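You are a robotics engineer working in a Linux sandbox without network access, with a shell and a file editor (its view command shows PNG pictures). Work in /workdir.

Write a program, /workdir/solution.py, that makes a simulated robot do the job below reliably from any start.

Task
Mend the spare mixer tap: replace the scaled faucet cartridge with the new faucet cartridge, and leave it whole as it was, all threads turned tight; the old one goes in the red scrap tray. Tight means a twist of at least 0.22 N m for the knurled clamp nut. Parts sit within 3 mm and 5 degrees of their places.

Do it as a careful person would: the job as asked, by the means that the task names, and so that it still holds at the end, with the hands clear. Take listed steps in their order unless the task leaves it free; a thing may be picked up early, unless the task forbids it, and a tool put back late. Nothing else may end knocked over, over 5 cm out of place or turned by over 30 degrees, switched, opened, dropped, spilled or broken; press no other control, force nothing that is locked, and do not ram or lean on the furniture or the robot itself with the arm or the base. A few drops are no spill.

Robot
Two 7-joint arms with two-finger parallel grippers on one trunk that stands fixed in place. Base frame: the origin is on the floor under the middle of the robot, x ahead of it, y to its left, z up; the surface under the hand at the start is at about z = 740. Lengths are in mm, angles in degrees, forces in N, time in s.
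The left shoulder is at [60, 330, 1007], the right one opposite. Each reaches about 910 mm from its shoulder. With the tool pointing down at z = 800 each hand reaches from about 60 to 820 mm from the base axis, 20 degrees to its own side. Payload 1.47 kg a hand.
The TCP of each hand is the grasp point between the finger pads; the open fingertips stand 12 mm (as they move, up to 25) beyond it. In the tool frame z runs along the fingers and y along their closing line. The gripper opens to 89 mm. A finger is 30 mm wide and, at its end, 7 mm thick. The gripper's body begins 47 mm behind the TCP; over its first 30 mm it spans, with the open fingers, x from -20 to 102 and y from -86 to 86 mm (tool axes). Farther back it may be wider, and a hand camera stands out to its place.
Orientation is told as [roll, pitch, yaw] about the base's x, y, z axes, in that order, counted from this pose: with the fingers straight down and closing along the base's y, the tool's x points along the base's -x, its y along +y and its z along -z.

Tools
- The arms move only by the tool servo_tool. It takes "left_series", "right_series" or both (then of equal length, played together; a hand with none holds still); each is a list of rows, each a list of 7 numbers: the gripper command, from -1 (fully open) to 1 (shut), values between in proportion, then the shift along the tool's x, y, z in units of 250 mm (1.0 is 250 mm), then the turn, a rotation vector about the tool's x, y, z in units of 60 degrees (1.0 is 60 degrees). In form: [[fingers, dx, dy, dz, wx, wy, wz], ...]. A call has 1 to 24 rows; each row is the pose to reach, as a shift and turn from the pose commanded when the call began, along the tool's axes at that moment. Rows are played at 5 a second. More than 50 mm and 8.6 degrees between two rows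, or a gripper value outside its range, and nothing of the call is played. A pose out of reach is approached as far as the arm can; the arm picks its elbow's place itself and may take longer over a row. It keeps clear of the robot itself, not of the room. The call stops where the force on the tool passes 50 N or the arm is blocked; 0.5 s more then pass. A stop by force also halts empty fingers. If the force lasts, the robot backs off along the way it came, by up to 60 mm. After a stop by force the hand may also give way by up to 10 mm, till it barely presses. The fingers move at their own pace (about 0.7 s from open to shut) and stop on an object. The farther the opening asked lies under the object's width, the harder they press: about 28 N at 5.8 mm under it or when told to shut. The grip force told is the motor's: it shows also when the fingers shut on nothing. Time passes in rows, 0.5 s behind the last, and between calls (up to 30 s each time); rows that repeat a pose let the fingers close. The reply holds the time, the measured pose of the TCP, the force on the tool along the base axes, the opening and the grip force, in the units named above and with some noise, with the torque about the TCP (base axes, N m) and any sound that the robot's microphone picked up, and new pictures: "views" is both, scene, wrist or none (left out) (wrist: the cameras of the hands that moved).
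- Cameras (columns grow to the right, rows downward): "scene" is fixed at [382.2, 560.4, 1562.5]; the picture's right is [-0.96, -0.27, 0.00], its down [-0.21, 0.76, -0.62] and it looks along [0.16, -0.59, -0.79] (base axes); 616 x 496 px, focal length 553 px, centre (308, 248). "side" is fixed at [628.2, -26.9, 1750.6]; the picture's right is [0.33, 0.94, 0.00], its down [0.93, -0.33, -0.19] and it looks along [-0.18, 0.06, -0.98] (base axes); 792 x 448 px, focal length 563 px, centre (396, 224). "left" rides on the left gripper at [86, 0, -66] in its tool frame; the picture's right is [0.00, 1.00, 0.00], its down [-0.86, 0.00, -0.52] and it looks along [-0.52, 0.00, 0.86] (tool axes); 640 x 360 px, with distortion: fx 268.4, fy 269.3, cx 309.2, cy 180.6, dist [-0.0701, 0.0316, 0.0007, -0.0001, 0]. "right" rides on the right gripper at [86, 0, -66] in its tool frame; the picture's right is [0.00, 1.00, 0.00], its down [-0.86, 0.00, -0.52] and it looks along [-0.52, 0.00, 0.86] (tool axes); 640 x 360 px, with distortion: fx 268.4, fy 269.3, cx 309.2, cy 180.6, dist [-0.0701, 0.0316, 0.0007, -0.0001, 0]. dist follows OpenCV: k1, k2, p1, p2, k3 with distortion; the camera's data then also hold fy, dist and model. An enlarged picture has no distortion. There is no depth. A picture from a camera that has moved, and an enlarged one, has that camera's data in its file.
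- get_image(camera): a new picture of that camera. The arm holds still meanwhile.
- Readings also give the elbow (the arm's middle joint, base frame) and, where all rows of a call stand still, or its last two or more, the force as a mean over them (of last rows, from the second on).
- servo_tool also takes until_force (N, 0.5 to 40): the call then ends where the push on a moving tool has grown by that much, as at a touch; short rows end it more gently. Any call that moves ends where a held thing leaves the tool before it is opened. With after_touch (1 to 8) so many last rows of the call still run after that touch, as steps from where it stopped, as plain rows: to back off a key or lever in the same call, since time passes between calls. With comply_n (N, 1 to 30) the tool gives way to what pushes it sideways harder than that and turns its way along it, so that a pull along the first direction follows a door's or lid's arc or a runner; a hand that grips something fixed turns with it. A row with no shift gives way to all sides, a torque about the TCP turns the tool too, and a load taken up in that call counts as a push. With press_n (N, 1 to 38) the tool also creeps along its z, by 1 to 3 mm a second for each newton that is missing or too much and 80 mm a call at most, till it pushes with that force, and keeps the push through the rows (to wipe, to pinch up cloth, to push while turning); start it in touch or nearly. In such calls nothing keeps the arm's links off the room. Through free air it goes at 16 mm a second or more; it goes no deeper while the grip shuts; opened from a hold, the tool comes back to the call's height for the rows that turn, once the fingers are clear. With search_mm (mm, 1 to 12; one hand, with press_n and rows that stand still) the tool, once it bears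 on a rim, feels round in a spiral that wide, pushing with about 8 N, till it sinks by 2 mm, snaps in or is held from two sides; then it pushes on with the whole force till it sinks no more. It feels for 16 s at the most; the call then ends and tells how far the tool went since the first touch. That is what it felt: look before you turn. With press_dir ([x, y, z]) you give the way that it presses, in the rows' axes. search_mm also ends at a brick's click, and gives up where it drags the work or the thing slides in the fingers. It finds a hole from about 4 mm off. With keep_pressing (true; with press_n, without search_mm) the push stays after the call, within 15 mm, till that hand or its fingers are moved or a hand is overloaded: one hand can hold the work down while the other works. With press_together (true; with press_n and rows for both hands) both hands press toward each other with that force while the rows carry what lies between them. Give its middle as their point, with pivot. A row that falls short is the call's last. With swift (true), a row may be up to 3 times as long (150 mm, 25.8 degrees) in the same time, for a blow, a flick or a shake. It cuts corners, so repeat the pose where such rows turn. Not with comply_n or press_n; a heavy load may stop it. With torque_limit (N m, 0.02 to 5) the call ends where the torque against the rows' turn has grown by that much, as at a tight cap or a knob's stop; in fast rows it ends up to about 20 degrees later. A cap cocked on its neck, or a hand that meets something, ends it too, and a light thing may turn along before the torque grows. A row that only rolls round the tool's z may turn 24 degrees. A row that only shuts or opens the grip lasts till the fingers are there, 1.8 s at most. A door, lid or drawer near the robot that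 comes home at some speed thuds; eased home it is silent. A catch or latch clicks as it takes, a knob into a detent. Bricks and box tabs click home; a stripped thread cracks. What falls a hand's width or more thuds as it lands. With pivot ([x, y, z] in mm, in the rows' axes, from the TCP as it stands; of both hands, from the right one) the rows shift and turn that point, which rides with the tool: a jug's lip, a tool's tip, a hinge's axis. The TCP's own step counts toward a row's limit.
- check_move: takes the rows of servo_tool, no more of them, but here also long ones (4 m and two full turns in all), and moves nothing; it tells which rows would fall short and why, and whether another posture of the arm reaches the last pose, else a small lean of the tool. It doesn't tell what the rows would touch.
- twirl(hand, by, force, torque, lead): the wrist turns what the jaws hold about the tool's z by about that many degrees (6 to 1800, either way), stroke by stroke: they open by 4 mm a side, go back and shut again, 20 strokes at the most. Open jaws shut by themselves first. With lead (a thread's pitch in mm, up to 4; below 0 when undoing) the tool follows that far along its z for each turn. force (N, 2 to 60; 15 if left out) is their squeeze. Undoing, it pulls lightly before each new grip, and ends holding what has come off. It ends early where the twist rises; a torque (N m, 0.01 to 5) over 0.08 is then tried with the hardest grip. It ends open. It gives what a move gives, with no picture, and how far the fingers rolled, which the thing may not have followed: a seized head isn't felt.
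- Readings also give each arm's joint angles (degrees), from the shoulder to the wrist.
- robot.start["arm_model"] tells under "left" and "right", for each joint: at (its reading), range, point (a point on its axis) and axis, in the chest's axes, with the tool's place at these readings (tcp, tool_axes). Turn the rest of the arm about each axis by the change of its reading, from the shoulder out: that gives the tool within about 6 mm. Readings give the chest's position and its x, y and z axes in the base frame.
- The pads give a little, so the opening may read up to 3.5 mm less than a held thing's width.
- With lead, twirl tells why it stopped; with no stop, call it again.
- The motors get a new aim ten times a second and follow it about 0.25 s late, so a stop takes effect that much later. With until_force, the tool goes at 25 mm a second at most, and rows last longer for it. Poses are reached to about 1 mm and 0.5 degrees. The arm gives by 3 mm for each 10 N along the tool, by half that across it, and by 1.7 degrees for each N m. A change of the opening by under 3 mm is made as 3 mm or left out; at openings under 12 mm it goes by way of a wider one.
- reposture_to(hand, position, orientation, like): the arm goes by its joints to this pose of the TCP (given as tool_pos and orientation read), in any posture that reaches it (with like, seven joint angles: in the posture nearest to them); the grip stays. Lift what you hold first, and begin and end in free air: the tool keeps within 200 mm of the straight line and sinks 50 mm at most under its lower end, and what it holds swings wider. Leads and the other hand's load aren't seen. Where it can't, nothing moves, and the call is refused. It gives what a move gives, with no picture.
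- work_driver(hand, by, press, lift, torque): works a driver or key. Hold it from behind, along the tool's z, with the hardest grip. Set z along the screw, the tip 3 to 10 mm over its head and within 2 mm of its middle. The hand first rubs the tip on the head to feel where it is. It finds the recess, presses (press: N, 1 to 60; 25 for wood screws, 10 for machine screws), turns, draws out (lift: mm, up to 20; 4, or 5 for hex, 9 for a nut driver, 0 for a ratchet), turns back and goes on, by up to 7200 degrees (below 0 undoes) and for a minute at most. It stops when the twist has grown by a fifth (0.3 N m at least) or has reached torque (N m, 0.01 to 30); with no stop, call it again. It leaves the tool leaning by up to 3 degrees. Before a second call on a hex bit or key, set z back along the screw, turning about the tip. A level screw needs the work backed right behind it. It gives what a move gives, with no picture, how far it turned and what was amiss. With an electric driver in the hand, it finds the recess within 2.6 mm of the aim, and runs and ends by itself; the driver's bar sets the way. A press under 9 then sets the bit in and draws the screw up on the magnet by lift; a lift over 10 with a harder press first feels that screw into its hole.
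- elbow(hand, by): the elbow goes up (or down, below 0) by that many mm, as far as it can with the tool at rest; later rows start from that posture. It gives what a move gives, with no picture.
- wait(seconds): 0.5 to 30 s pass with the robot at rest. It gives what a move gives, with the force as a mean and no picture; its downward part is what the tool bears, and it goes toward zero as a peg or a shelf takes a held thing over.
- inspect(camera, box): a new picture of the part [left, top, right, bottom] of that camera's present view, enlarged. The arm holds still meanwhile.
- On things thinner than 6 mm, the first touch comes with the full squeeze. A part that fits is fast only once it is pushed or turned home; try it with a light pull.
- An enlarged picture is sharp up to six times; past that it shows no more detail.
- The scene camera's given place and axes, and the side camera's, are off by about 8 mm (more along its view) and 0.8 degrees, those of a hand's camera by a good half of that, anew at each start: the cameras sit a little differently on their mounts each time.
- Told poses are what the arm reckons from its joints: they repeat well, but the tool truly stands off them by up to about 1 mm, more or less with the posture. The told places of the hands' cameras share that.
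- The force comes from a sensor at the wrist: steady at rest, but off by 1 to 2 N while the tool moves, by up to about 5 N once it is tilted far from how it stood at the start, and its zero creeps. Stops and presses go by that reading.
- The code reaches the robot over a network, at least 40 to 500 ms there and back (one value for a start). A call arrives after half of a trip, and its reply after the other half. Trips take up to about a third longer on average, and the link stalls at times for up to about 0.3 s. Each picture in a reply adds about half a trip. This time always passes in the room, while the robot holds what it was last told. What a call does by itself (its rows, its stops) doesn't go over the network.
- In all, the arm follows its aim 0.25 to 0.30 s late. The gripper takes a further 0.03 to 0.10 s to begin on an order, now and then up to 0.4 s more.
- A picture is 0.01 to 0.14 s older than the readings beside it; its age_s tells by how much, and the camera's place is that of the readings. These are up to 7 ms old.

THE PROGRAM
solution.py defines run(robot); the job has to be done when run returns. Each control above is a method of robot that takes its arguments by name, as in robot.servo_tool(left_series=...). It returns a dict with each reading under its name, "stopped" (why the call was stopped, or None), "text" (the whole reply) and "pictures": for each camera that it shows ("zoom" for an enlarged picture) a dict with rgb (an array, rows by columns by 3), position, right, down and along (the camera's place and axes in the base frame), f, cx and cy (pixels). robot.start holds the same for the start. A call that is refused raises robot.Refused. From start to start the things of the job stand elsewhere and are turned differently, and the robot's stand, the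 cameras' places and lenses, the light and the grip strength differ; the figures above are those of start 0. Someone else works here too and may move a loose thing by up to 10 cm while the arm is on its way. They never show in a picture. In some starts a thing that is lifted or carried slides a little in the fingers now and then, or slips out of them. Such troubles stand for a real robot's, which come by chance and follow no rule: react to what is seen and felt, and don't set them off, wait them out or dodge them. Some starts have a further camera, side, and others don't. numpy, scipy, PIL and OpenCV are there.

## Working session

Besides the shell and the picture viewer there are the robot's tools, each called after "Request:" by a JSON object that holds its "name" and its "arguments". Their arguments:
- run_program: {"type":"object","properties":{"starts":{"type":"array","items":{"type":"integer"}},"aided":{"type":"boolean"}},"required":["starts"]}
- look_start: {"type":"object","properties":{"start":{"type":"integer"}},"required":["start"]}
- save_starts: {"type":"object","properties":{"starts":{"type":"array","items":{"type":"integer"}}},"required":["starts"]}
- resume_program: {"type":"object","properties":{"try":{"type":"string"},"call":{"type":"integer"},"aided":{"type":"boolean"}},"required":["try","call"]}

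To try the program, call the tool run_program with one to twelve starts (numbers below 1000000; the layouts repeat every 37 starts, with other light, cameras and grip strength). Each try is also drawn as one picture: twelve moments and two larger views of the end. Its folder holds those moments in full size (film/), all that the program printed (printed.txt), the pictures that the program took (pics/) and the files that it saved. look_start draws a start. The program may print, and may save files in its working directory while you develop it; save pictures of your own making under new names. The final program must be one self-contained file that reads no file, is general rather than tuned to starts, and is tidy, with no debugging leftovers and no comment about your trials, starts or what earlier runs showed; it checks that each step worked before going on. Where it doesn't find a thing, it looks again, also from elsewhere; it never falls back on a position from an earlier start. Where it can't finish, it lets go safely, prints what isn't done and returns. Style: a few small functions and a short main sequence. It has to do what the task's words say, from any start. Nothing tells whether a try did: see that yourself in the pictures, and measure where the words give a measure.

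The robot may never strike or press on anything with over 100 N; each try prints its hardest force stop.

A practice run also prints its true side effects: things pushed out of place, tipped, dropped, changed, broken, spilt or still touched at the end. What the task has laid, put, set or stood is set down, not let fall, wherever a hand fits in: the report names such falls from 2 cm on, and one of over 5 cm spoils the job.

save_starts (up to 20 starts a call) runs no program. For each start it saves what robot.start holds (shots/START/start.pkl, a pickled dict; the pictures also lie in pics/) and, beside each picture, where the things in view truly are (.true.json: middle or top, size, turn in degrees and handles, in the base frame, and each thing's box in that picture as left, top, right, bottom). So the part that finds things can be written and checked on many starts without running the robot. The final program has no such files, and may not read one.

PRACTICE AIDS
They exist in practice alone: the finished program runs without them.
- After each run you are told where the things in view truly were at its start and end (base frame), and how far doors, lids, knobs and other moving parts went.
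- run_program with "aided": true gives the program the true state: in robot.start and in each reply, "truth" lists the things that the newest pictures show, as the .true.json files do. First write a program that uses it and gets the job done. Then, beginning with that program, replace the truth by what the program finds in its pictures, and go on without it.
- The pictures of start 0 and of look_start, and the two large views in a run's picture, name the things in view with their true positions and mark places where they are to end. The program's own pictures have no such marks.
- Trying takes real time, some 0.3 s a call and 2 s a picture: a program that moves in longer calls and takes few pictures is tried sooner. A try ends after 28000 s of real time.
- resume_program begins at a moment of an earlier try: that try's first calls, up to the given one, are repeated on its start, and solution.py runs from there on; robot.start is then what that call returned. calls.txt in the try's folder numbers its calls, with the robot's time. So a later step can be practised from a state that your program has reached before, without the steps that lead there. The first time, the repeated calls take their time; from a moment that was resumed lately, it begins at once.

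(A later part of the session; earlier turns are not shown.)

```bash
cd /workdir && sed -n 420,1060p final.py | head -330
```

```text
    def press(self, force, rows=10, **options):
        return self.play([[0] * 6] * rows, press_n=force, **options)

    def stroke(self, by, rise=0.0, pace=23.5, **options):
        """Roll about the hand's own axis, anticlockwise from above."""
        count = max(1, int(np.ceil(abs(by) / pace)))
        return self.play(np.outer(np.arange(1, count + 1) / count, [0, 0, rise, 0, 0, by]), **options)

    def feel(self, at, force=4):
        """Creep to a place, unless something is in the way. Tells whether it was."""
        way = self.pose.local(at)
        count = int(np.clip(np.ceil(norm(way) / 4), 1, 24))
        return bool(self.play(np.outer(np.arange(1, count + 1) / count, [*way, 0, 0, 0]), until_force=force))

    def move(self, target, within=1.2):
        """Go straight to a pose. The wrist turns the way that keeps it in its range."""
        for _ in range(5):
            here = self.pose
            way, tip = target.at - here.at, target.lean - here.lean
            swing = self.wrist(target) - self.wrist(here) + self.bearing(target.at) - self.bearing(here.at)
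            angle = norm(tip) + abs(swing)
            if norm(way) < within and np.hypot(norm(tip), swing) < 0.7 * within:
                return
            count = int(1.5 * max(norm(way) / 48, angle / 8.2)) + 1
            steps, rows = np.linspace(0, 1, min(count, 23) + 1)[1:], []
            for share in (3 * steps ** 2 - 2 * steps ** 3) * min(1, 23 / count):
                axes = Rotation.from_rotvec(here.lean + share * tip, degrees=True).as_matrix() @ turn(here.yaw + share * swing)
                rows.append([*share * way @ here.axes, *Rotation.from_matrix(here.axes.T @ axes).as_rotvec(degrees=True)])
            if self.play(rows + rows[-1:]):
                raise Miss('the hand met something')
        if norm(target.at - self.pose.at) > within + 3:
            self.cramped = True
            raise Miss('the arm fell short')

    def unfold(self, toward):
        """Bring the arm, high over the bench, into the posture with the upper arm leaning forward, if it finds a way."""
        bearing = -self.sign * np.clip(-self.sign * self.bearing(toward), -10, 45)
        x, y = self.shoulder + 560 * turn(bearing)[:2, 0]
        self.cramped = False
        with contextlib.suppress(self.robot.Refused):
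            self.read(self.robot.reposture_to(hand=self.side, position=[x, y, 1050], orientation=[0, 0, bearing + 30 * self.sign],
                                              like=[-self.sign * bearing, 20, 0, 80, 0, 80, -150]))

    def rise(self):
        """Get clear of the bench and of the other hand, with the fingers pointing down."""
        if self.pose.upright < 0.5:
            self.move(self.pose.then(level((0, 0), 130, 0)), 10)
            self.move(self.over(self.pose.at), 6)
        top = self.over(self.pose.at, self.pose.yaw)
        if self.pose.at[2] < top.at[2] - 6:
            self.move(top, 6)

    def park(self):
        home = level((300, 420 * self.sign), 1020, 180 + 45 * self.sign)
        if apart(self.pose.at, home.at) > 30:
            self.rise()
            self.move(home, 15)

    def travel(self, target, within=1.2):
        """Go to a pose: up, across and down, with the other hand out of the way."""
        self.other.park()
        top = self.over(target.at, target.yaw)
        swing = self.wrist(top) - self.wrist(self.pose)
        if apart(self.pose.at, top.at) > 10 or abs(swing) > 20 or self.cramped or self.pose.upright < 0.5:
            self.rise()
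            if self.cramped or (self.joints[1] < 0 and apart(top.at, self.shoulder) > 500):
                self.unfold(top.at)
            swing = self.wrist(top) - self.wrist(self.pose)
            if abs(swing) > 45:
                self.stroke(swing)
            self.move(top, 6)
        self.move(target, within)


# --------------------------------------------------------------------------------------------- the bench

class Bench:
    """The two hands, and what is known of the things before them."""

    def __init__(self, robot):
        self.hands = right, left = Hand(robot, 'right'), Hand(robot, 'left')
        right.other, left.other = left, right
        self.worker, self.eye = None, right                 # the hand that works at the tap, and the one that looks
        self.poses = {}                                     # of the things that stand loose
        self.on_tap = {'lever', 'dome', 'nut', 'old'}
        self.fallen = set()                                 # the parts that were lost, and may lie any way up
        self.strictness = 1.0                               # lowered while a part has been sought in vain
        self.seated = {}                                    # for each seat, the height felt before the tap was stripped

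    def covers(self, name, at):
        outline, local = SHAPES[name][0][1][:, :2], self.poses[name].local([at[0], at[1], MAT])[:2]
        return bool((local > outline.min(0)).all() and (local < outline.max(0)).all())

    def floor(self, name, at):
        """The height at which a thing would lie at a place, or None where it is not sought."""
        if name != 'mat' and not self.covers('mat', at):
            return None
        under = [rise for other, rise in (('tap', 20), ('tray', 4)) if name in PARTS and self.covers(other, at)]
        return MAT + sum(under)

    def screen(self, view, name):
        """Blank out of a view what could be taken for a part: the table, glare on the tap's base and the other things."""
        mat, base = (view.mask(self.poses[ground].place(SHAPES[ground][0][1])) for ground in ('mat', 'tap'))
        view.seen *= mat & ~(base & view.glaring)
        for other, pose in self.poses.items():
            for colour, piece in pieces_of(other, pose):
                if other != name and colour not in ('mat', 'red') and (colour != 'wood' or name == 'old'):
                    view.hide(piece)

    def spot(self, views, name):
        """Find a thing in some views: where it was, or else anywhere. Tells whether it shows."""
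        for view in views:
            if name in PARTS:
                self.screen(view, name)
        pose, score = best_of(refine(view, name, self.poses[name]) for view in views if name in self.poses)
        if score < FOUND[name] + 0.1 or name in self.fallen:
            rests = RESTS[name] if name in self.fallen else RESTS[name][:1]
            pose, score = best_of([(pose, score)] + [search(view, name, lambda at: self.floor(name, at), rests) for view in views])
        if score < FOUND[name] * self.strictness:
            return False
        self.poses[name] = pose
        self.strictness = 1.0 if score > FOUND[name] else self.strictness
        return True

    def look(self, name, at):
        """Look for a thing from over a place, or from as near to it as a hand gets."""
        if name == 'tap' and self.worker:
            self.eye = self.worker
        elif apart(at, self.eye.shoulder) > max(REACH + 10, apart(at, self.eye.other.shoulder)):
            self.eye = self.eye.other
        hand = self.eye
        way = np.subtract(at[:2], hand.shoulder)
        hand.travel(hand.over(hand.shoulder + way * min(1, REACH / norm(way))), 6)
        return self.spot([hand.view()], name)

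    def locate(self, name):
        """Find a thing and see it from above. If it is not at its last place, look from all over the bench."""
        last = self.poses[name].at if name in self.poses else self.eye.pose.at
        places = sorted(box((460, 640), range(-400, 401, 200), [0]), key=lambda at: apart(at, last))
        if name in PARTS and name not in self.poses:
            self.fallen.add(name)
        for at in [last] + places:
            if self.look(name, at) and (apart(self.poses[name].at, at) < 30 or self.look(name, self.poses[name].at)):
                self.on_tap.discard(name)
                return self.poses[name]
        if name in PARTS:
            self.poses.pop(name, None)
            self.on_tap |= self.fallen & {name}
            self.strictness = 0.75
        raise Miss(f'cannot see the {name}')

    def verify(self, view, name, within):
        """Find a part in a view from close by. It has to be about where it was."""
        self.screen(view, name)
        pose, score = refine(view, name, self.poses[name])
        if score < 0.25 * self.strictness or apart(pose.at, self.poses[name].at) > within:
            raise Miss('it is not where it was')
        self.poses[name] = pose
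        return pose

    def room(self, points, but=None):
        """The least distance from points to the things that rise above the lowest, and to the leaflet behind the mat."""
        least = (self.poses['mat'].at[0] + 170 + 0.55 * (points[:, 2] - 740) - points[:, 0]).min()
        for name, pose in [*self.poses.items(), *((name, self.seat(name)) for name in self.on_tap)]:
            frame = level(pose.at, 0, pose.yaw)
            local = frame.local(points)
            for colour, piece in pieces_of(name, pose):
                low, high = frame.local(piece).min(0), frame.local(piece).max(0)
                if name != but and colour not in ('mat', 'stack') and high[2] > points[:, 2].min():
                    outside = np.maximum((low - local) * [1, 1, 0], local - high)
                    within_rim = (-outside[:, :2].max(1) - 4) * (name == 'tray')
                    least = min(least, np.maximum(norm(outside.clip(0), axis=1), within_rim).min())
        return least

    def elbow_room(self, hand, name, pose, gap):
        """The room that a hand has at a pose by a part; none if it cannot get there. The fingers need less than the body."""
        body, tips = pose.place(GRIPPER_BODY), pose.place(np.vstack(fingers(gap)))
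        return min(self.room(body, name), self.room(tips, name) + 3) if hand.reaches(pose) else 0

    def free_spot(self, hand, users):
        """A pose on the mat for a hand's load: clear of all else, in reach of its users, and near the tap.
        The little ground that both hands reach is kept for passing things between them."""
        name, choices = hand.load, []
        for x, y, _ in box(range(-110, 111, 20), range(-320, 321, 20), [0]):
            pose = hand.laying(self.poses['mat'].place([x, y, 0]), MAT)
            at = pose.at
            if all(420 < apart(at, user.shoulder) < REACH - 10 for user in users) and apart(at, hand.pose.at) > 90:
                room = min(self.room(np.vstack([pose.place(points_of(name)), pose.at + rings((50, 5), (25, 5))])),
                           self.elbow_room(hand, name, pose.then(hand.grasp), hand.width + PLAY), 120 - abs(x), 35)
                shared = apart(at, hand.other.shoulder) < REACH + 40
                choices += [(pose, room - 0.03 * apart(at, self.poses['tap'].at) - 0.05 * abs(x) - 15 * shared)] * bool(room > 5)
        if not choices:
            raise Stuck('there is no free place on the mat')
        return best_of(choices)[0]

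    def seat(self, name):
        """A part's pose on the tap. A cartridge's key lug points away from the spout."""
        return self.poses['tap'].then(level((0, 0), PARTS[name].seat, 180 * (name in ('old', 'new'))))


# ------------------------------------------------------------------------------------- handling the parts

def grip(hand, name, grasp, quarter=0):
    """Shut on a part. A first grip and a quarter turn to a second one bring its axis onto the hand's."""
    hand.shut(name)
    if quarter:
        hand.let_go()
        hand.stroke(quarter)
        hand.shut(name)
    hand.grasp = grasp.then(level((0, 0), 0, quarter))


def find_lug(bench, hand):
    """Turn the hand over the new cartridge till its key lug shows, and take the cartridge's yaw from that."""
    for by in (0, 100, 200, 300):
        pose = bench.poses['new']
        high = hand.over(pose.at)
        eye = level(pose.at, min(pose.at[2] + 160, high.at[2]), high.yaw + by * hand.sign)
        if bench.elbow_room(hand, 'new', eye, hand.gap) < 10:
            eye = hand.over(pose.at, eye.yaw)
        hand.travel(eye, 6)
        view = hand.view()
        pose = refine(view, 'new', pose)[0]
        turned = [pose._replace(axes=turn(eye.yaw + off)) for off in range(-60, 61)]
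        pose, score = best_of((pose, view.match([('white', pose.place(LUG))], 2)) for pose in turned)
        if score > 0.42:
            bench.poses['new'] = pose
            return
    raise Miss('cannot see the key lug')


def grasps(name, pose):
    """The poses of a hand on a part as it lies, and the width between the jaws. A fallen part is taken by its foot."""
    part = PARTS[name]
    if pose.upright > 0.8:
        return [level((0, 0), part.grip, by) for by in part.turns], part.width
    if pose.upright < -0.8:
        tips, (x, y, _), turns = pose.place(part.foot * UP), pose.axes[:, 1], part.turns
    else:
        tips, (x, y, _), turns = pose.place((part.foot - 15) * UP) - 9 * UP, pose.axes[:, 2], (0, 180)
    width, yaw = np.ptp(SHAPES[name][0][1][:, 0]), np.degrees(np.arctan2(y, x))
    return [level(tips, tips[2] + fingertip(width), yaw + by).seen_from(pose) for by in turns], width


def hinders(grasp):
    """Whether a hand has its camera over its load's top, in the other hand's way."""
    return grasp.axes[2, 0] > 0.8


def turned_over(bench, hand, view, name):
    """Tell whether a part that lies flat is the other way up than it looked, and put its pose right.
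    The lever has a red dot on top, and fingertips sink into an upturned nut or dome."""
    pose, part, start = bench.poses[name], PARTS[name], hand.pose
    if name in ('old', 'new') or abs(pose.upright) < 0.8:
        return False
    middle = pose.place(middle_of(name))
    floor = bench.floor(name, middle) or MAT
    if name == 'lever':
        dots = cv2.morphologyEx(view.redness, cv2.MORPH_TOPHAT, np.ones((13, 13)))
        right_way = dots[view.mask(pose.place(rings((32, part.height * (pose.upright > 0)))))].max() > 0.45
    else:
        hand.jaws(0)
        right_way = hand.feel([*middle[:2], floor + part.height + fingertip(0) - 8])
        hand.move(start, 3)
    if right_way == (pose.upright > 0):
        return False
    bench.poses[name] = resting(name, middle, floor, turn(pose.yaw + 180, *RESTS[name][not right_way]))
    return True


def push_clear(bench, hand, name):
    """Push a part with the shut fingers to where it can be taken: along the mat, or from over the tap's base."""
    pose, pushes = bench.poses[name], []
    points, middle = pose.place(points_of(name)), pose.place(middle_of(name))
    choices, width = grasps(name, pose)
    for way in rings((1, 0)):
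        to_take = max(bench.elbow_room(hand, name, pose.moved(55 * way).then(grasp), width + PLAY) for grasp in choices)
        gain = min(to_take, 20) + sum(min(bench.room(points + by * way, name), 10) for by in (10, 30, 55))
        behind = middle + way * (min((points - middle) @ way) - 22)
        for yaw, lean, tips in box(range(0, 360, 30), (0, 20), (MAT + 6, MAT + 26)):
            start = Pose(np.array([*behind[:2], tips]), turn(yaw, lean)).then(level((0, 0), fingertip(0), 0))
            if points[:, 2].min() < tips < points[:, 2].max() and bench.covers('mat', middle + 90 * way):
                room = min(bench.elbow_room(hand, name, start.moved(by * way), 0) for by in (0, 35, 70))
                pushes += [((start, way), gain + min(room, 15) - 0.1 * (lean + tips))] * bool(room > 4)
    if pushes:
        start, way = best_of(pushes)[0]
        hand.jaws(0)
        hand.travel(start.moved(45 * UP), 3)
        hand.feel(start.at, 5)
        hand.feel(hand.pose.at + 70 * way, 8)
        hand.feel(hand.pose.at - 8 * way, 8)
        bench.fallen.add(name)


def pick_up(bench, hand, name, sure=False):
    """Take a loose part, looking at it again on the way down."""
    if name == 'new' and bench.poses[name].upright > 0.8:
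        find_lug(bench, hand)
    pose = bench.poses[name]
    choices, width = grasps(name, pose)

    def room(grasp, by=0):
        return bench.elbow_room(hand, name, pose.then(grasp).moved(0, by), width + PLAY)

    def swing(grasp, by=0):
        return hand.wrist(pose.then(grasp).moved(0, by)) - hand.wrist(hand.pose)
    grasp = max(choices, key=lambda grasp: min(room(grasp), 20) - 0.02 * abs(swing(grasp)) - 12 * hinders(grasp))
    if room(grasp) < 4:
        push_clear(bench, hand, name)
        raise Miss('there was no room to take it')
    quarters = [q for q in (90, -90) if len(choices) > 2 and abs(swing(grasp, q) - swing(grasp)) < 100
                and min(room(grasp, q / 2), room(grasp, q)) > 8]
    hand.open_for(width)
    hand.travel(pose.then(grasp).moved(45 * UP), 3)
    view = hand.view()
    target = bench.verify(view, name, 15).then(grasp)
    if name in bench.fallen and not sure and turned_over(bench, hand, view, name):
        return pick_up(bench, hand, name, True)
    hand.open_for(width)
    hand.move(target.moved(45 * UP), 2)
    if hand.feel(target.at, 5) and hand.pose.at[2] > target.at[2] + 3:
        raise Miss('the fingers met something')
    hand.move(bench.verify(hand.view(), name, 6).then(grasp))
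    grip(hand, name, grasp, *quarters[:1])
    del bench.poses[name]


def put_down(bench, hand, pose):
    """Set a hand's load down by feel. One that touches early hangs askew, and a light push turns it flat."""
    name, target, bench.eye = hand.load, pose.then(hand.grasp), hand
```

```bash
cd /workdir && sed -n 750,1100p final.py
```

```text
    hand.travel(target.moved(min(70, hand.over(target.at).at[2] - target.at[2]) * UP), 3)
    if not hand.feel(target.at - 15 * UP):
        raise Miss('there is nothing under it')
    if hand.pose.at[2] > target.at[2] + 20:
        hand.feel(target.at + 5 * UP, 10)
        bench.fallen.add(name)
    hand.let_go()
    bench.poses[name] = pose
    bench.locate(name)


def hand_over(bench, giver):
    """Turn a part that is held the wrong way so that its top faces the other hand, which takes it from there."""
    name, taker, held = giver.load, giver.other, giver.grasp
    ahead, side, top = turn(0, 5).T * [[1], [taker.sign], [1]]
    axes = axes_of(top, side) @ axes_of(held.axes[:, 0 if held.upright < -0.8 else 2], UP).T
    pose = Pose(np.array([np.clip(bench.poses['mat'].at[0] - 40, 460, 505), 0, 1060]), axes)
    target = Pose(pose.place(PARTS[name].grip * UP), axes_of(ahead, side))
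    giver.rise()
    giver.unfold(pose.at)
    giver.move(pose.then(held))
    taker.open_for(PARTS[name].width)
    taker.move(target.moved(220 * side), 6)
    taker.move(target.moved(50 * side))
    if taker.feel(target.at, 5) and norm(taker.pose.at - target.at) > 16:
        raise Miss('the other hand met something')
    taker.shut(name)
    taker.grasp = target.seen_from(pose)
    giver.let_go()
    giver.back_off(60)


def hover(bench):
    """Bring the worker over the tap. Where the fingers felt its axis is kept, unless the picture shows it moved."""
    felt = bench.poses['tap'].at
    if apart(bench.locate('tap').at, felt) < 5:
        bench.poses['tap'] = bench.poses['tap']._replace(at=felt)


def feel_top(bench, name):
    """Touch a part on the tap with the fingertips. Gives how far it stands over its seat."""
    hand, part = bench.worker, PARTS[name]
    hover(bench)
    seat = bench.seat(name)
    top = seat.place((part.height + fingertip(part.tips)) * UP)
    along_spout = [hand.over(top, seat.yaw + by) for by in (0, 180)]
    hand.jaws(part.tips)
    hand.travel(min(along_spout, key=lambda pose: abs(hand.wrist(pose) + 120 * hand.sign)))
    seated = top + bench.seated.get(part.seat, -1) * UP
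    hand.feel(seated - 7 * UP)
    if hand.pose.at[2] < seated[2] - 2.2:
        bench.on_tap.discard(name)
        raise Miss('it is not on the tap')
    return hand.pose.at[2] - top[2]


def regrip(bench, wrist):
    """Let the nut go, turn the wrist to an angle and take the nut again."""
    hand = bench.worker
    height = hand.pose.at[2]
    hand.let_go()
    hand.stroke(wrist - hand.wrist(hand.pose))
    hand.move(level(bench.poses['tap'].at, height, hand.pose.yaw))
    hand.shut('nut')


def unscrew(bench, risen):
    """Undo the nut stroke by stroke, till it follows a light pull."""
    hand, lead = bench.worker, PITCH * STROKE / 360
    for _ in range(9):
        if risen > PARTS['nut'].proud:
            height = hand.pose.at[2]
            hand.play([[0, 0, 3, 0, 0, 0]] * 3)
            if hand.pose.at[2] > height + 1.5 and hand.force[2] > -2.5:
                return
            hand.play([[0, 0, -3, 0, 0, 0]])
        regrip(bench, -STROKE / 2)
        hand.stroke(STROKE, lead)
        risen += lead
    hand.let_go()
    raise Miss('it does not come undone')


def take_off(bench, name):
    """Take the topmost part off the tap."""
    hand, part = bench.worker, PARTS[name]
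    height = feel_top(bench, name)
    seated = bench.seated.setdefault(part.seat, height)
    hand.back_off(4)
    hand.open_for(part.width)
    seat = bench.seat(name).moved(height * UP)
    if hand.feel(seat.place(part.grip * UP), 5) and hand.pose.at[2] > seat.at[2] + part.grip + 3:
        raise Miss('the fingers met something')
    quarter = 0 if name == 'lever' else -90 * np.sign(hand.wrist(hand.pose))
    grip(hand, name, level((0, 0), part.grip, hand.pose.yaw - seat.yaw), quarter)
    if quarter:
        bench.poses['tap'].at[:2] = hand.pose.at[:2]
    if name == 'nut':
        unscrew(bench, height - seated)
    start = hand.pose.at
    if hand.feel(start + min(40, CLEAR - start[2]) * UP, 25) or hand.force[2] < -5:
        hand.feel(start, 25)
        hand.let_go()
        raise Miss('it does not come off')
    bench.on_tap.discard(name)


def set_on(bench, name, attempt):
    """Lower the worker's load onto its seat. Where it meets a rim, feel for the way in. Then let go."""
    hand, part, seat = bench.worker, PARTS[name], bench.seat(name)
    if name in ('nut', 'dome'):
        seat = level(seat.at, seat.at[2], hand.over(seat.at).yaw - hand.grasp.yaw)
    nudge = (0, 0, 0, 0, 3, -3)[attempt % 6]
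    target = seat.then(hand.grasp).then(level((nudge, 0), 0, nudge))
    hand.travel(hand.over(target.at, target.yaw))
    hand.heard = ''
    if not hand.feel(target.at - 10 * UP):
        raise Miss('the tap is not there')
    if hand.pose.at[2] > target.at[2] + part.proud + 3:
        hand.press(8, 5)
    rim, caught = target.at[2] + part.perch - 4, name in ('nut', 'dome')
    for _ in range(2):
        height = hand.pose.at[2]
        if height > rim:
            caught |= 'held from two sides' in hand.press(8, 3, search_mm=6)
        if hand.pose.at[2] > height - 3:
            break
    if hand.pose.at[2] > rim + 15 * caught:
        raise Miss('it does not go on')
    hand.let_go()
    bench.on_tap.add(name)


def tighten(hand):
    """Turn on by small steps while the twist on the resting wrist grows. Tells whether it is enough."""
    for step in range(16):
        hand.play([[0, 0, 0, 0, 0, -2.5]] * 4)
        if hand.twist > TIGHT or (step > 2 and hand.twist < 0.08) or hand.wrist(hand.pose) < -165:
            break
    return hand.twist > 0.75 * TIGHT


def screw_on(bench, height):
    """Run the nut down stroke by stroke, slowly on the last half turn, and tighten it."""
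    hand, turned = bench.worker, 0
    hand.back_off(4)
    hand.open_for(PARTS['nut'].width)
    hand.feel(bench.seat('nut').place((height + PARTS['nut'].grip) * UP), 5)
    thread = 360 * PARTS['nut'].proud / PITCH
    for _ in range(16):
        if not hand.load or hand.wrist(hand.pose) < 10 - STROKE / 2:
            regrip(bench, STROKE / 2)
        start = hand.wrist(hand.pose)
        by = start + STROKE / 2
        if not turned:
            stopped = hand.stroke(-by, press_n=4)
        elif turned + by < thread - 120:
            stopped = hand.stroke(-by, -PITCH * by / 360, torque_limit=0.5)
        else:
            stopped = hand.stroke(-min(by, 150), -PITCH * min(by, 150) / 360, 6.5, torque_limit=0.15)
        if stopped and tighten(hand):
            return hand.let_go()
        turned += start - hand.wrist(hand.pose)
    hand.let_go()
    raise Miss('it does not get tight')


def press_home(hand):
    """Push a part down with the fingertips till it is heard to snap in."""
    for force in (26, 34):
        hand.press(force)
        hand.back_off(force)
        if 'snap' in hand.heard:
            return
    raise Miss('it does not snap in')


def lay_aside(bench, name, users):
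    """See that a part lies on the mat, if it is on the tap or in a hand."""
    if name in bench.on_tap:
        take_off(bench, name)
    for hand in bench.hands:
        if hand.load == name:
            put_down(bench, hand, bench.free_spot(hand, {hand, *users}))


def fetch(bench, hand, name):
    """Get a loose part into a hand, the right way up. The other hand helps where it lies out of reach or the wrong way."""
    for _ in range(5):
        bench.eye = hand
        bench.locate(name)
        finder = bench.eye
        pick_up(bench, finder, name)
        fit_for_use = finder.grasp.upright > 0.8 or name == 'old'
        if fit_for_use and finder is hand:
            return
        if not fit_for_use and not hinders(finder.grasp):
            hand_over(bench, finder)
        lay_aside(bench, name, [hand])
    raise Miss('cannot get hold of it')


# ------------------------------------------------------------------------------------------------- steps

def survey(bench, name, attempt):
    """Find a thing in the first pictures, or look round for it."""
    if attempt or not bench.spot([hand.first_view for hand in bench.hands], name):
        bench.locate(name)


def choose_worker(bench, name, attempt):
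    """The right hand works at the tap, unless that is at the end of its reach."""
    bench.eye = min(bench.hands, key=lambda hand: max(apart(bench.poses['tap'].at, hand.shoulder), REACH - 25))
    bench.locate('tap')
    bench.worker = bench.eye


def remove(bench, name, attempt):
    lay_aside(bench, name, [])
    if name not in bench.poses:
        bench.locate(name)


def scrap(bench, name, attempt):
    hand = min(bench.hands, key=lambda hand: apart(bench.poses['tray'].at, hand.shoulder))
    if apart(bench.poses['tray'].at, bench.worker.shoulder) < REACH:
        hand = bench.worker
    if name in bench.on_tap:
        take_off(bench, name)
    if hand.load != name:
        lay_aside(bench, name, [hand])
        if attempt and bench.covers('tray', bench.locate(name).place(middle_of(name))):
            return
        fetch(bench, hand, name)
    bench.eye = hand
    put_down(bench, hand, hand.laying(bench.locate('tray').at, MAT + 4))
    if not bench.covers('tray', bench.poses[name].at):
        raise Miss('it is not in the tray')


def fit(bench, name, attempt):
    hand, part = bench.worker, PARTS[name]
    seated = bench.seated[part.seat]
    if name not in bench.on_tap or attempt % 2 == 0:
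        lay_aside(bench, name, [hand])
        if attempt and name in bench.poses:
            hover(bench)
        fetch(bench, hand, name)
        set_on(bench, name, attempt)
    height = feel_top(bench, name)
    if name != 'new' and height < seated + part.proud + 4:
        if name == 'nut':
            screw_on(bench, height)
        else:
            press_home(hand)
        height = feel_top(bench, name)
    if abs(height - seated) > 2.2:
        raise Miss('it is not down on its seat')


def persist(bench, step, name):
    for attempt in range(12):
        try:
            return step(bench, name, attempt)
        except Miss as miss:
            print(f'{step.__name__} {name}: {miss}')
    raise Stuck('twelve tries have failed')


def withdraw(bench):
    """Set down whatever is held, and take the hands away."""
    for hand in sorted(bench.hands, key=lambda hand: not hand.load):
        try:
            if hand.load:
                put_down(bench, hand, bench.free_spot(hand, [hand]))
            hand.park()
        except (Miss, Stuck, hand.robot.Refused) as trouble:
            print(f'the {hand.side} hand could not withdraw: {trouble}')


def run(robot):
    bench = Bench(robot)
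    steps = [(survey, 'mat'), (survey, 'tap'), (survey, 'tray'), (survey, 'new'), (choose_worker, 'tap'),
             (remove, 'lever'), (remove, 'dome'), (remove, 'nut'), (scrap, 'old'),
             (fit, 'new'), (fit, 'nut'), (fit, 'dome'), (fit, 'lever')]
    try:
        while steps:
            persist(bench, *steps[0])
            steps.pop(0)
        print('The tap is mended.')
    except (Stuck, robot.Refused) as trouble:
        print(f'Stopped: {trouble}. Not done:', ', '.join(f'{step.__name__} {name}' for step, name in steps))
    withdraw(bench)
```

```bash
cd /workdir && cat dev/wrap.py && cat dev/plans.txt && ls runs && ls runs/013* | head -40
```

```text
# ======================================================================= development logging (not in the final file)
import json as _json, inspect as _inspect, traceback as _tb
from PIL import Image as _Image
_SHORT = {'spare faucet lever': 'lever', 'faucet dome': 'dome', 'knurled clamp nut': 'nut', 'scaled faucet cartridge': 'old',
          'new faucet cartridge': 'new', 'spare mixer tap': 'tap', 'scrap': 'tray'}
_TRUE, _PICS, _NOW = {}, [], [0.0]
_F, _LIMIT = [None], 880
def _log(*a):
    print(f'[{_NOW[0]:.1f}]', *a, file=_F[0], flush=True)
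def _r(v, n=1): return ' '.join(f'{x:.{n}f}' for x in np.ravel(v))
def _where():
    names = [f.function for f in _inspect.stack(0)[2:] if not f.function.startswith(('_', '<'))]
    return '/'.join(reversed([n for n in names if n not in ('play', 'persist', 'run', 'call')][:4]))
class _Robot:
    def __init__(s, robot):
        s.robot, s.start, s.Refused, s.n = robot, robot.start, robot.Refused, 0
        s.note(robot.start); s.last = robot.start
    def note(s, r):
        new = ''
        for t in r.get('truth') or []:
            n = _SHORT.get(t['name'])
            if n:
                v = (t.get('centre') or t['top'], t['yaw'], t.get('tilt', 0))
                if n not in _TRUE or np.abs(np.subtract(v[0], _TRUE[n][0])).max() > .4 or abs(v[1] - _TRUE[n][1]) > 1 or abs(v[2] - _TRUE[n][2]) > 1:
                    new += f' {n}:{_r(v[0])} y{v[1]:.0f} t{v[2]:.0f}'; _TRUE[n] = v
        return new
    def __getattr__(s, name):
        def call(**kw):
            where = _where(); s.n += 1
            if _NOW[0] > _LIMIT: raise TimeoutError('development time limit')
            try: r = getattr(s.robot, name)(**kw)
            except s.Refused as e:
                _log(where, name, 'REFUSED', e); raise
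            if name == 'get_image':
                new = s.note(r); k = kw['camera']; p = r['pictures'][k]; f = f'p{len(_PICS):03d}.png'; _Image.fromarray(p['rgb']).save(f); l = s.last
                _log(f'#{s.n}', where, k[0], f, '|', new)
                _PICS.append(dict(name=f, tag=where, side=k, pos=list(l[k + '_tool_pos']), ori=list(l[k + '_orientation']), gap=l[k + '_finger_gap'], truth=dict(_TRUE), time=l['time'],
                                  data={q: (v.tolist() if isinstance(v, np.ndarray) else v) for q, v in p.items() if q != 'rgb'}))
                _json.dump(_PICS, open('log.json', 'w'))
                return r
            if 'time' not in r:
                _log(where, name, r.get('text')); return r
            s.last = r
            _NOW[0] = r['time']; new = s.note(r)
            sides = [k for k in ('left', 'right') if k + '_series' in kw or kw.get('hand') == k or kw.get('camera') == k]
            ex = [l[:130] for l in r['text'].split('\n') if l and not l.startswith(('left_', 'right_', 'chest', 'time')) and 'joints allow' not in l]
            opts = ' '.join(f'{k}={v}' for k, v in kw.items() if not k.endswith('_series') and k not in ('camera', 'hand', 'position', 'orientation', 'like'))
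            for k in sides:
                g = lambda q: r[k + '_' + q]
                _log(f'#{s.n}', where, k[0], len(kw.get(k + '_series', [])), opts, f'P {_r(g("tool_pos"))} O {_r(g("orientation"))} F {_r(g("force"))} M {_r(g("moment"), 2)} gap {g("finger_gap")} gf {g("gripper_force")} J {_r(g("joint angles"), 0)} |', new, *(ex if name != 'get_image' else []))
            return r
        return call
def _trace(f, show):
    def _g(*a, **k):
        out = f(*a, **k); _log('  >', f.__name__, show(a, out)); return out
    _g.__name__ = f.__name__
    return _g
def _pose(p): return 'None' if p is None else f'{_r(p.at)} yaw {p.yaw:.1f} up {_r(p.axes[2], 2)}'
refine_ = refine
Bench.spot = _trace(Bench.spot, lambda a, o: f'{a[2]} {o} p{len(_PICS) - 1} ' + (f'{_pose(a[0].poses[a[2]])} s{max(v.match(pieces_of(a[2], a[0].poses[a[2]])) for v in a[1]):.2f}' if a[2] in a[0].poses else ''))
Bench.verify = _trace(Bench.verify, lambda a, o: f'{a[2]} p{len(_PICS) - 1} {_pose(o)}')
feel_top = _trace(feel_top, lambda a, o: f'{a[1]} {o:.1f} seated {a[0].seated} axis {_pose(a[0].poses["tap"])}')
turned_over = _trace(turned_over, lambda a, o: f'{a[3]} {o} {_pose(a[0].poses[a[3]])}')
find_lug = _trace(find_lug, lambda a, o: _pose(a[0].poses['new']))
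_run, _print = run, print
def print(*a, **k):
    _print(*a, **k)
    if 'file' not in k and _F[0]: _log('PRINT', *a)
def run(robot):
    _F[0] = open('trace.txt', 'w')
    try: _run(_Robot(robot))
    except Exception:
        _log(_tb.format_exc()); _print(_tb.format_exc()[-600:])
    _print('time', _NOW[0])
{0:['lever off across .9','new on across .5'],
 1:['lever off across .7','dome on across .9'],
 2:['lever off rise .5','nut on across .95'],
 3:['old off across .5','lever on across .3'],
 4:['dome off across .5','lever on across 1'],
 5:['old off across .6','lever on across .6'],
 6:['lever off across .45','nut off across .5'],
 7:['lever off across 1','new on across 1'],
 9:['lever off across .6','dome off across .35'],
 13:['lever off across .8','nut on across .6'],
 15:['lever off shove -20,-105','dome on across 1'],
 17:['nut off across .3','lever on across .8']}
002_start0
003_start0
004_start0
005_start0
006_start0
007_start13
007_start3
007_start5
007_start6
008_start1
008_start10
008_start11
008_start12
008_start14
008_start18
008_start2
008_start4
008_start6
008_start7
008_start8
008_start9
009_start0
009_start1
009_start13
009_start18
009_start6
009_start7
010_start0
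010_start1
010_start13
010_start18
010_start6
010_start7
011_start0
011_start1
011_start10
011_start12
011_start13
011_start14
011_start15
011_start16
011_start17
011_start19
011_start3
011_start7
012_start11
012_start12
012_start14
012_start15
012_start19
012_start2
012_start4
012_start5
012_start6
012_start7
012_start8
012_start9
013_start0
013_start1
013_start13
013_start15
013_start17
013_start2
013_start3
013_start4
013_start5
013_start6
013_start7
013_start9
runs/013_start0:
calls.txt
film
film.png
log.json
p000.png
p001.png
p002.png
p003.png
p004.png
p005.png
p006.png
p007.png
p008.png
p009.png
p010.png
p011.png
p012.png
p013.png
p014.png
p015.png
p016.png
p017.png
p018.png
p019.png
p020.png
p021.png
p022.png
p023.png
p024.png
p025.png
p026.png
p027.png
p028.png
p029.png
p030.png
p031.png
p032.png
p033.png
p034.png
```

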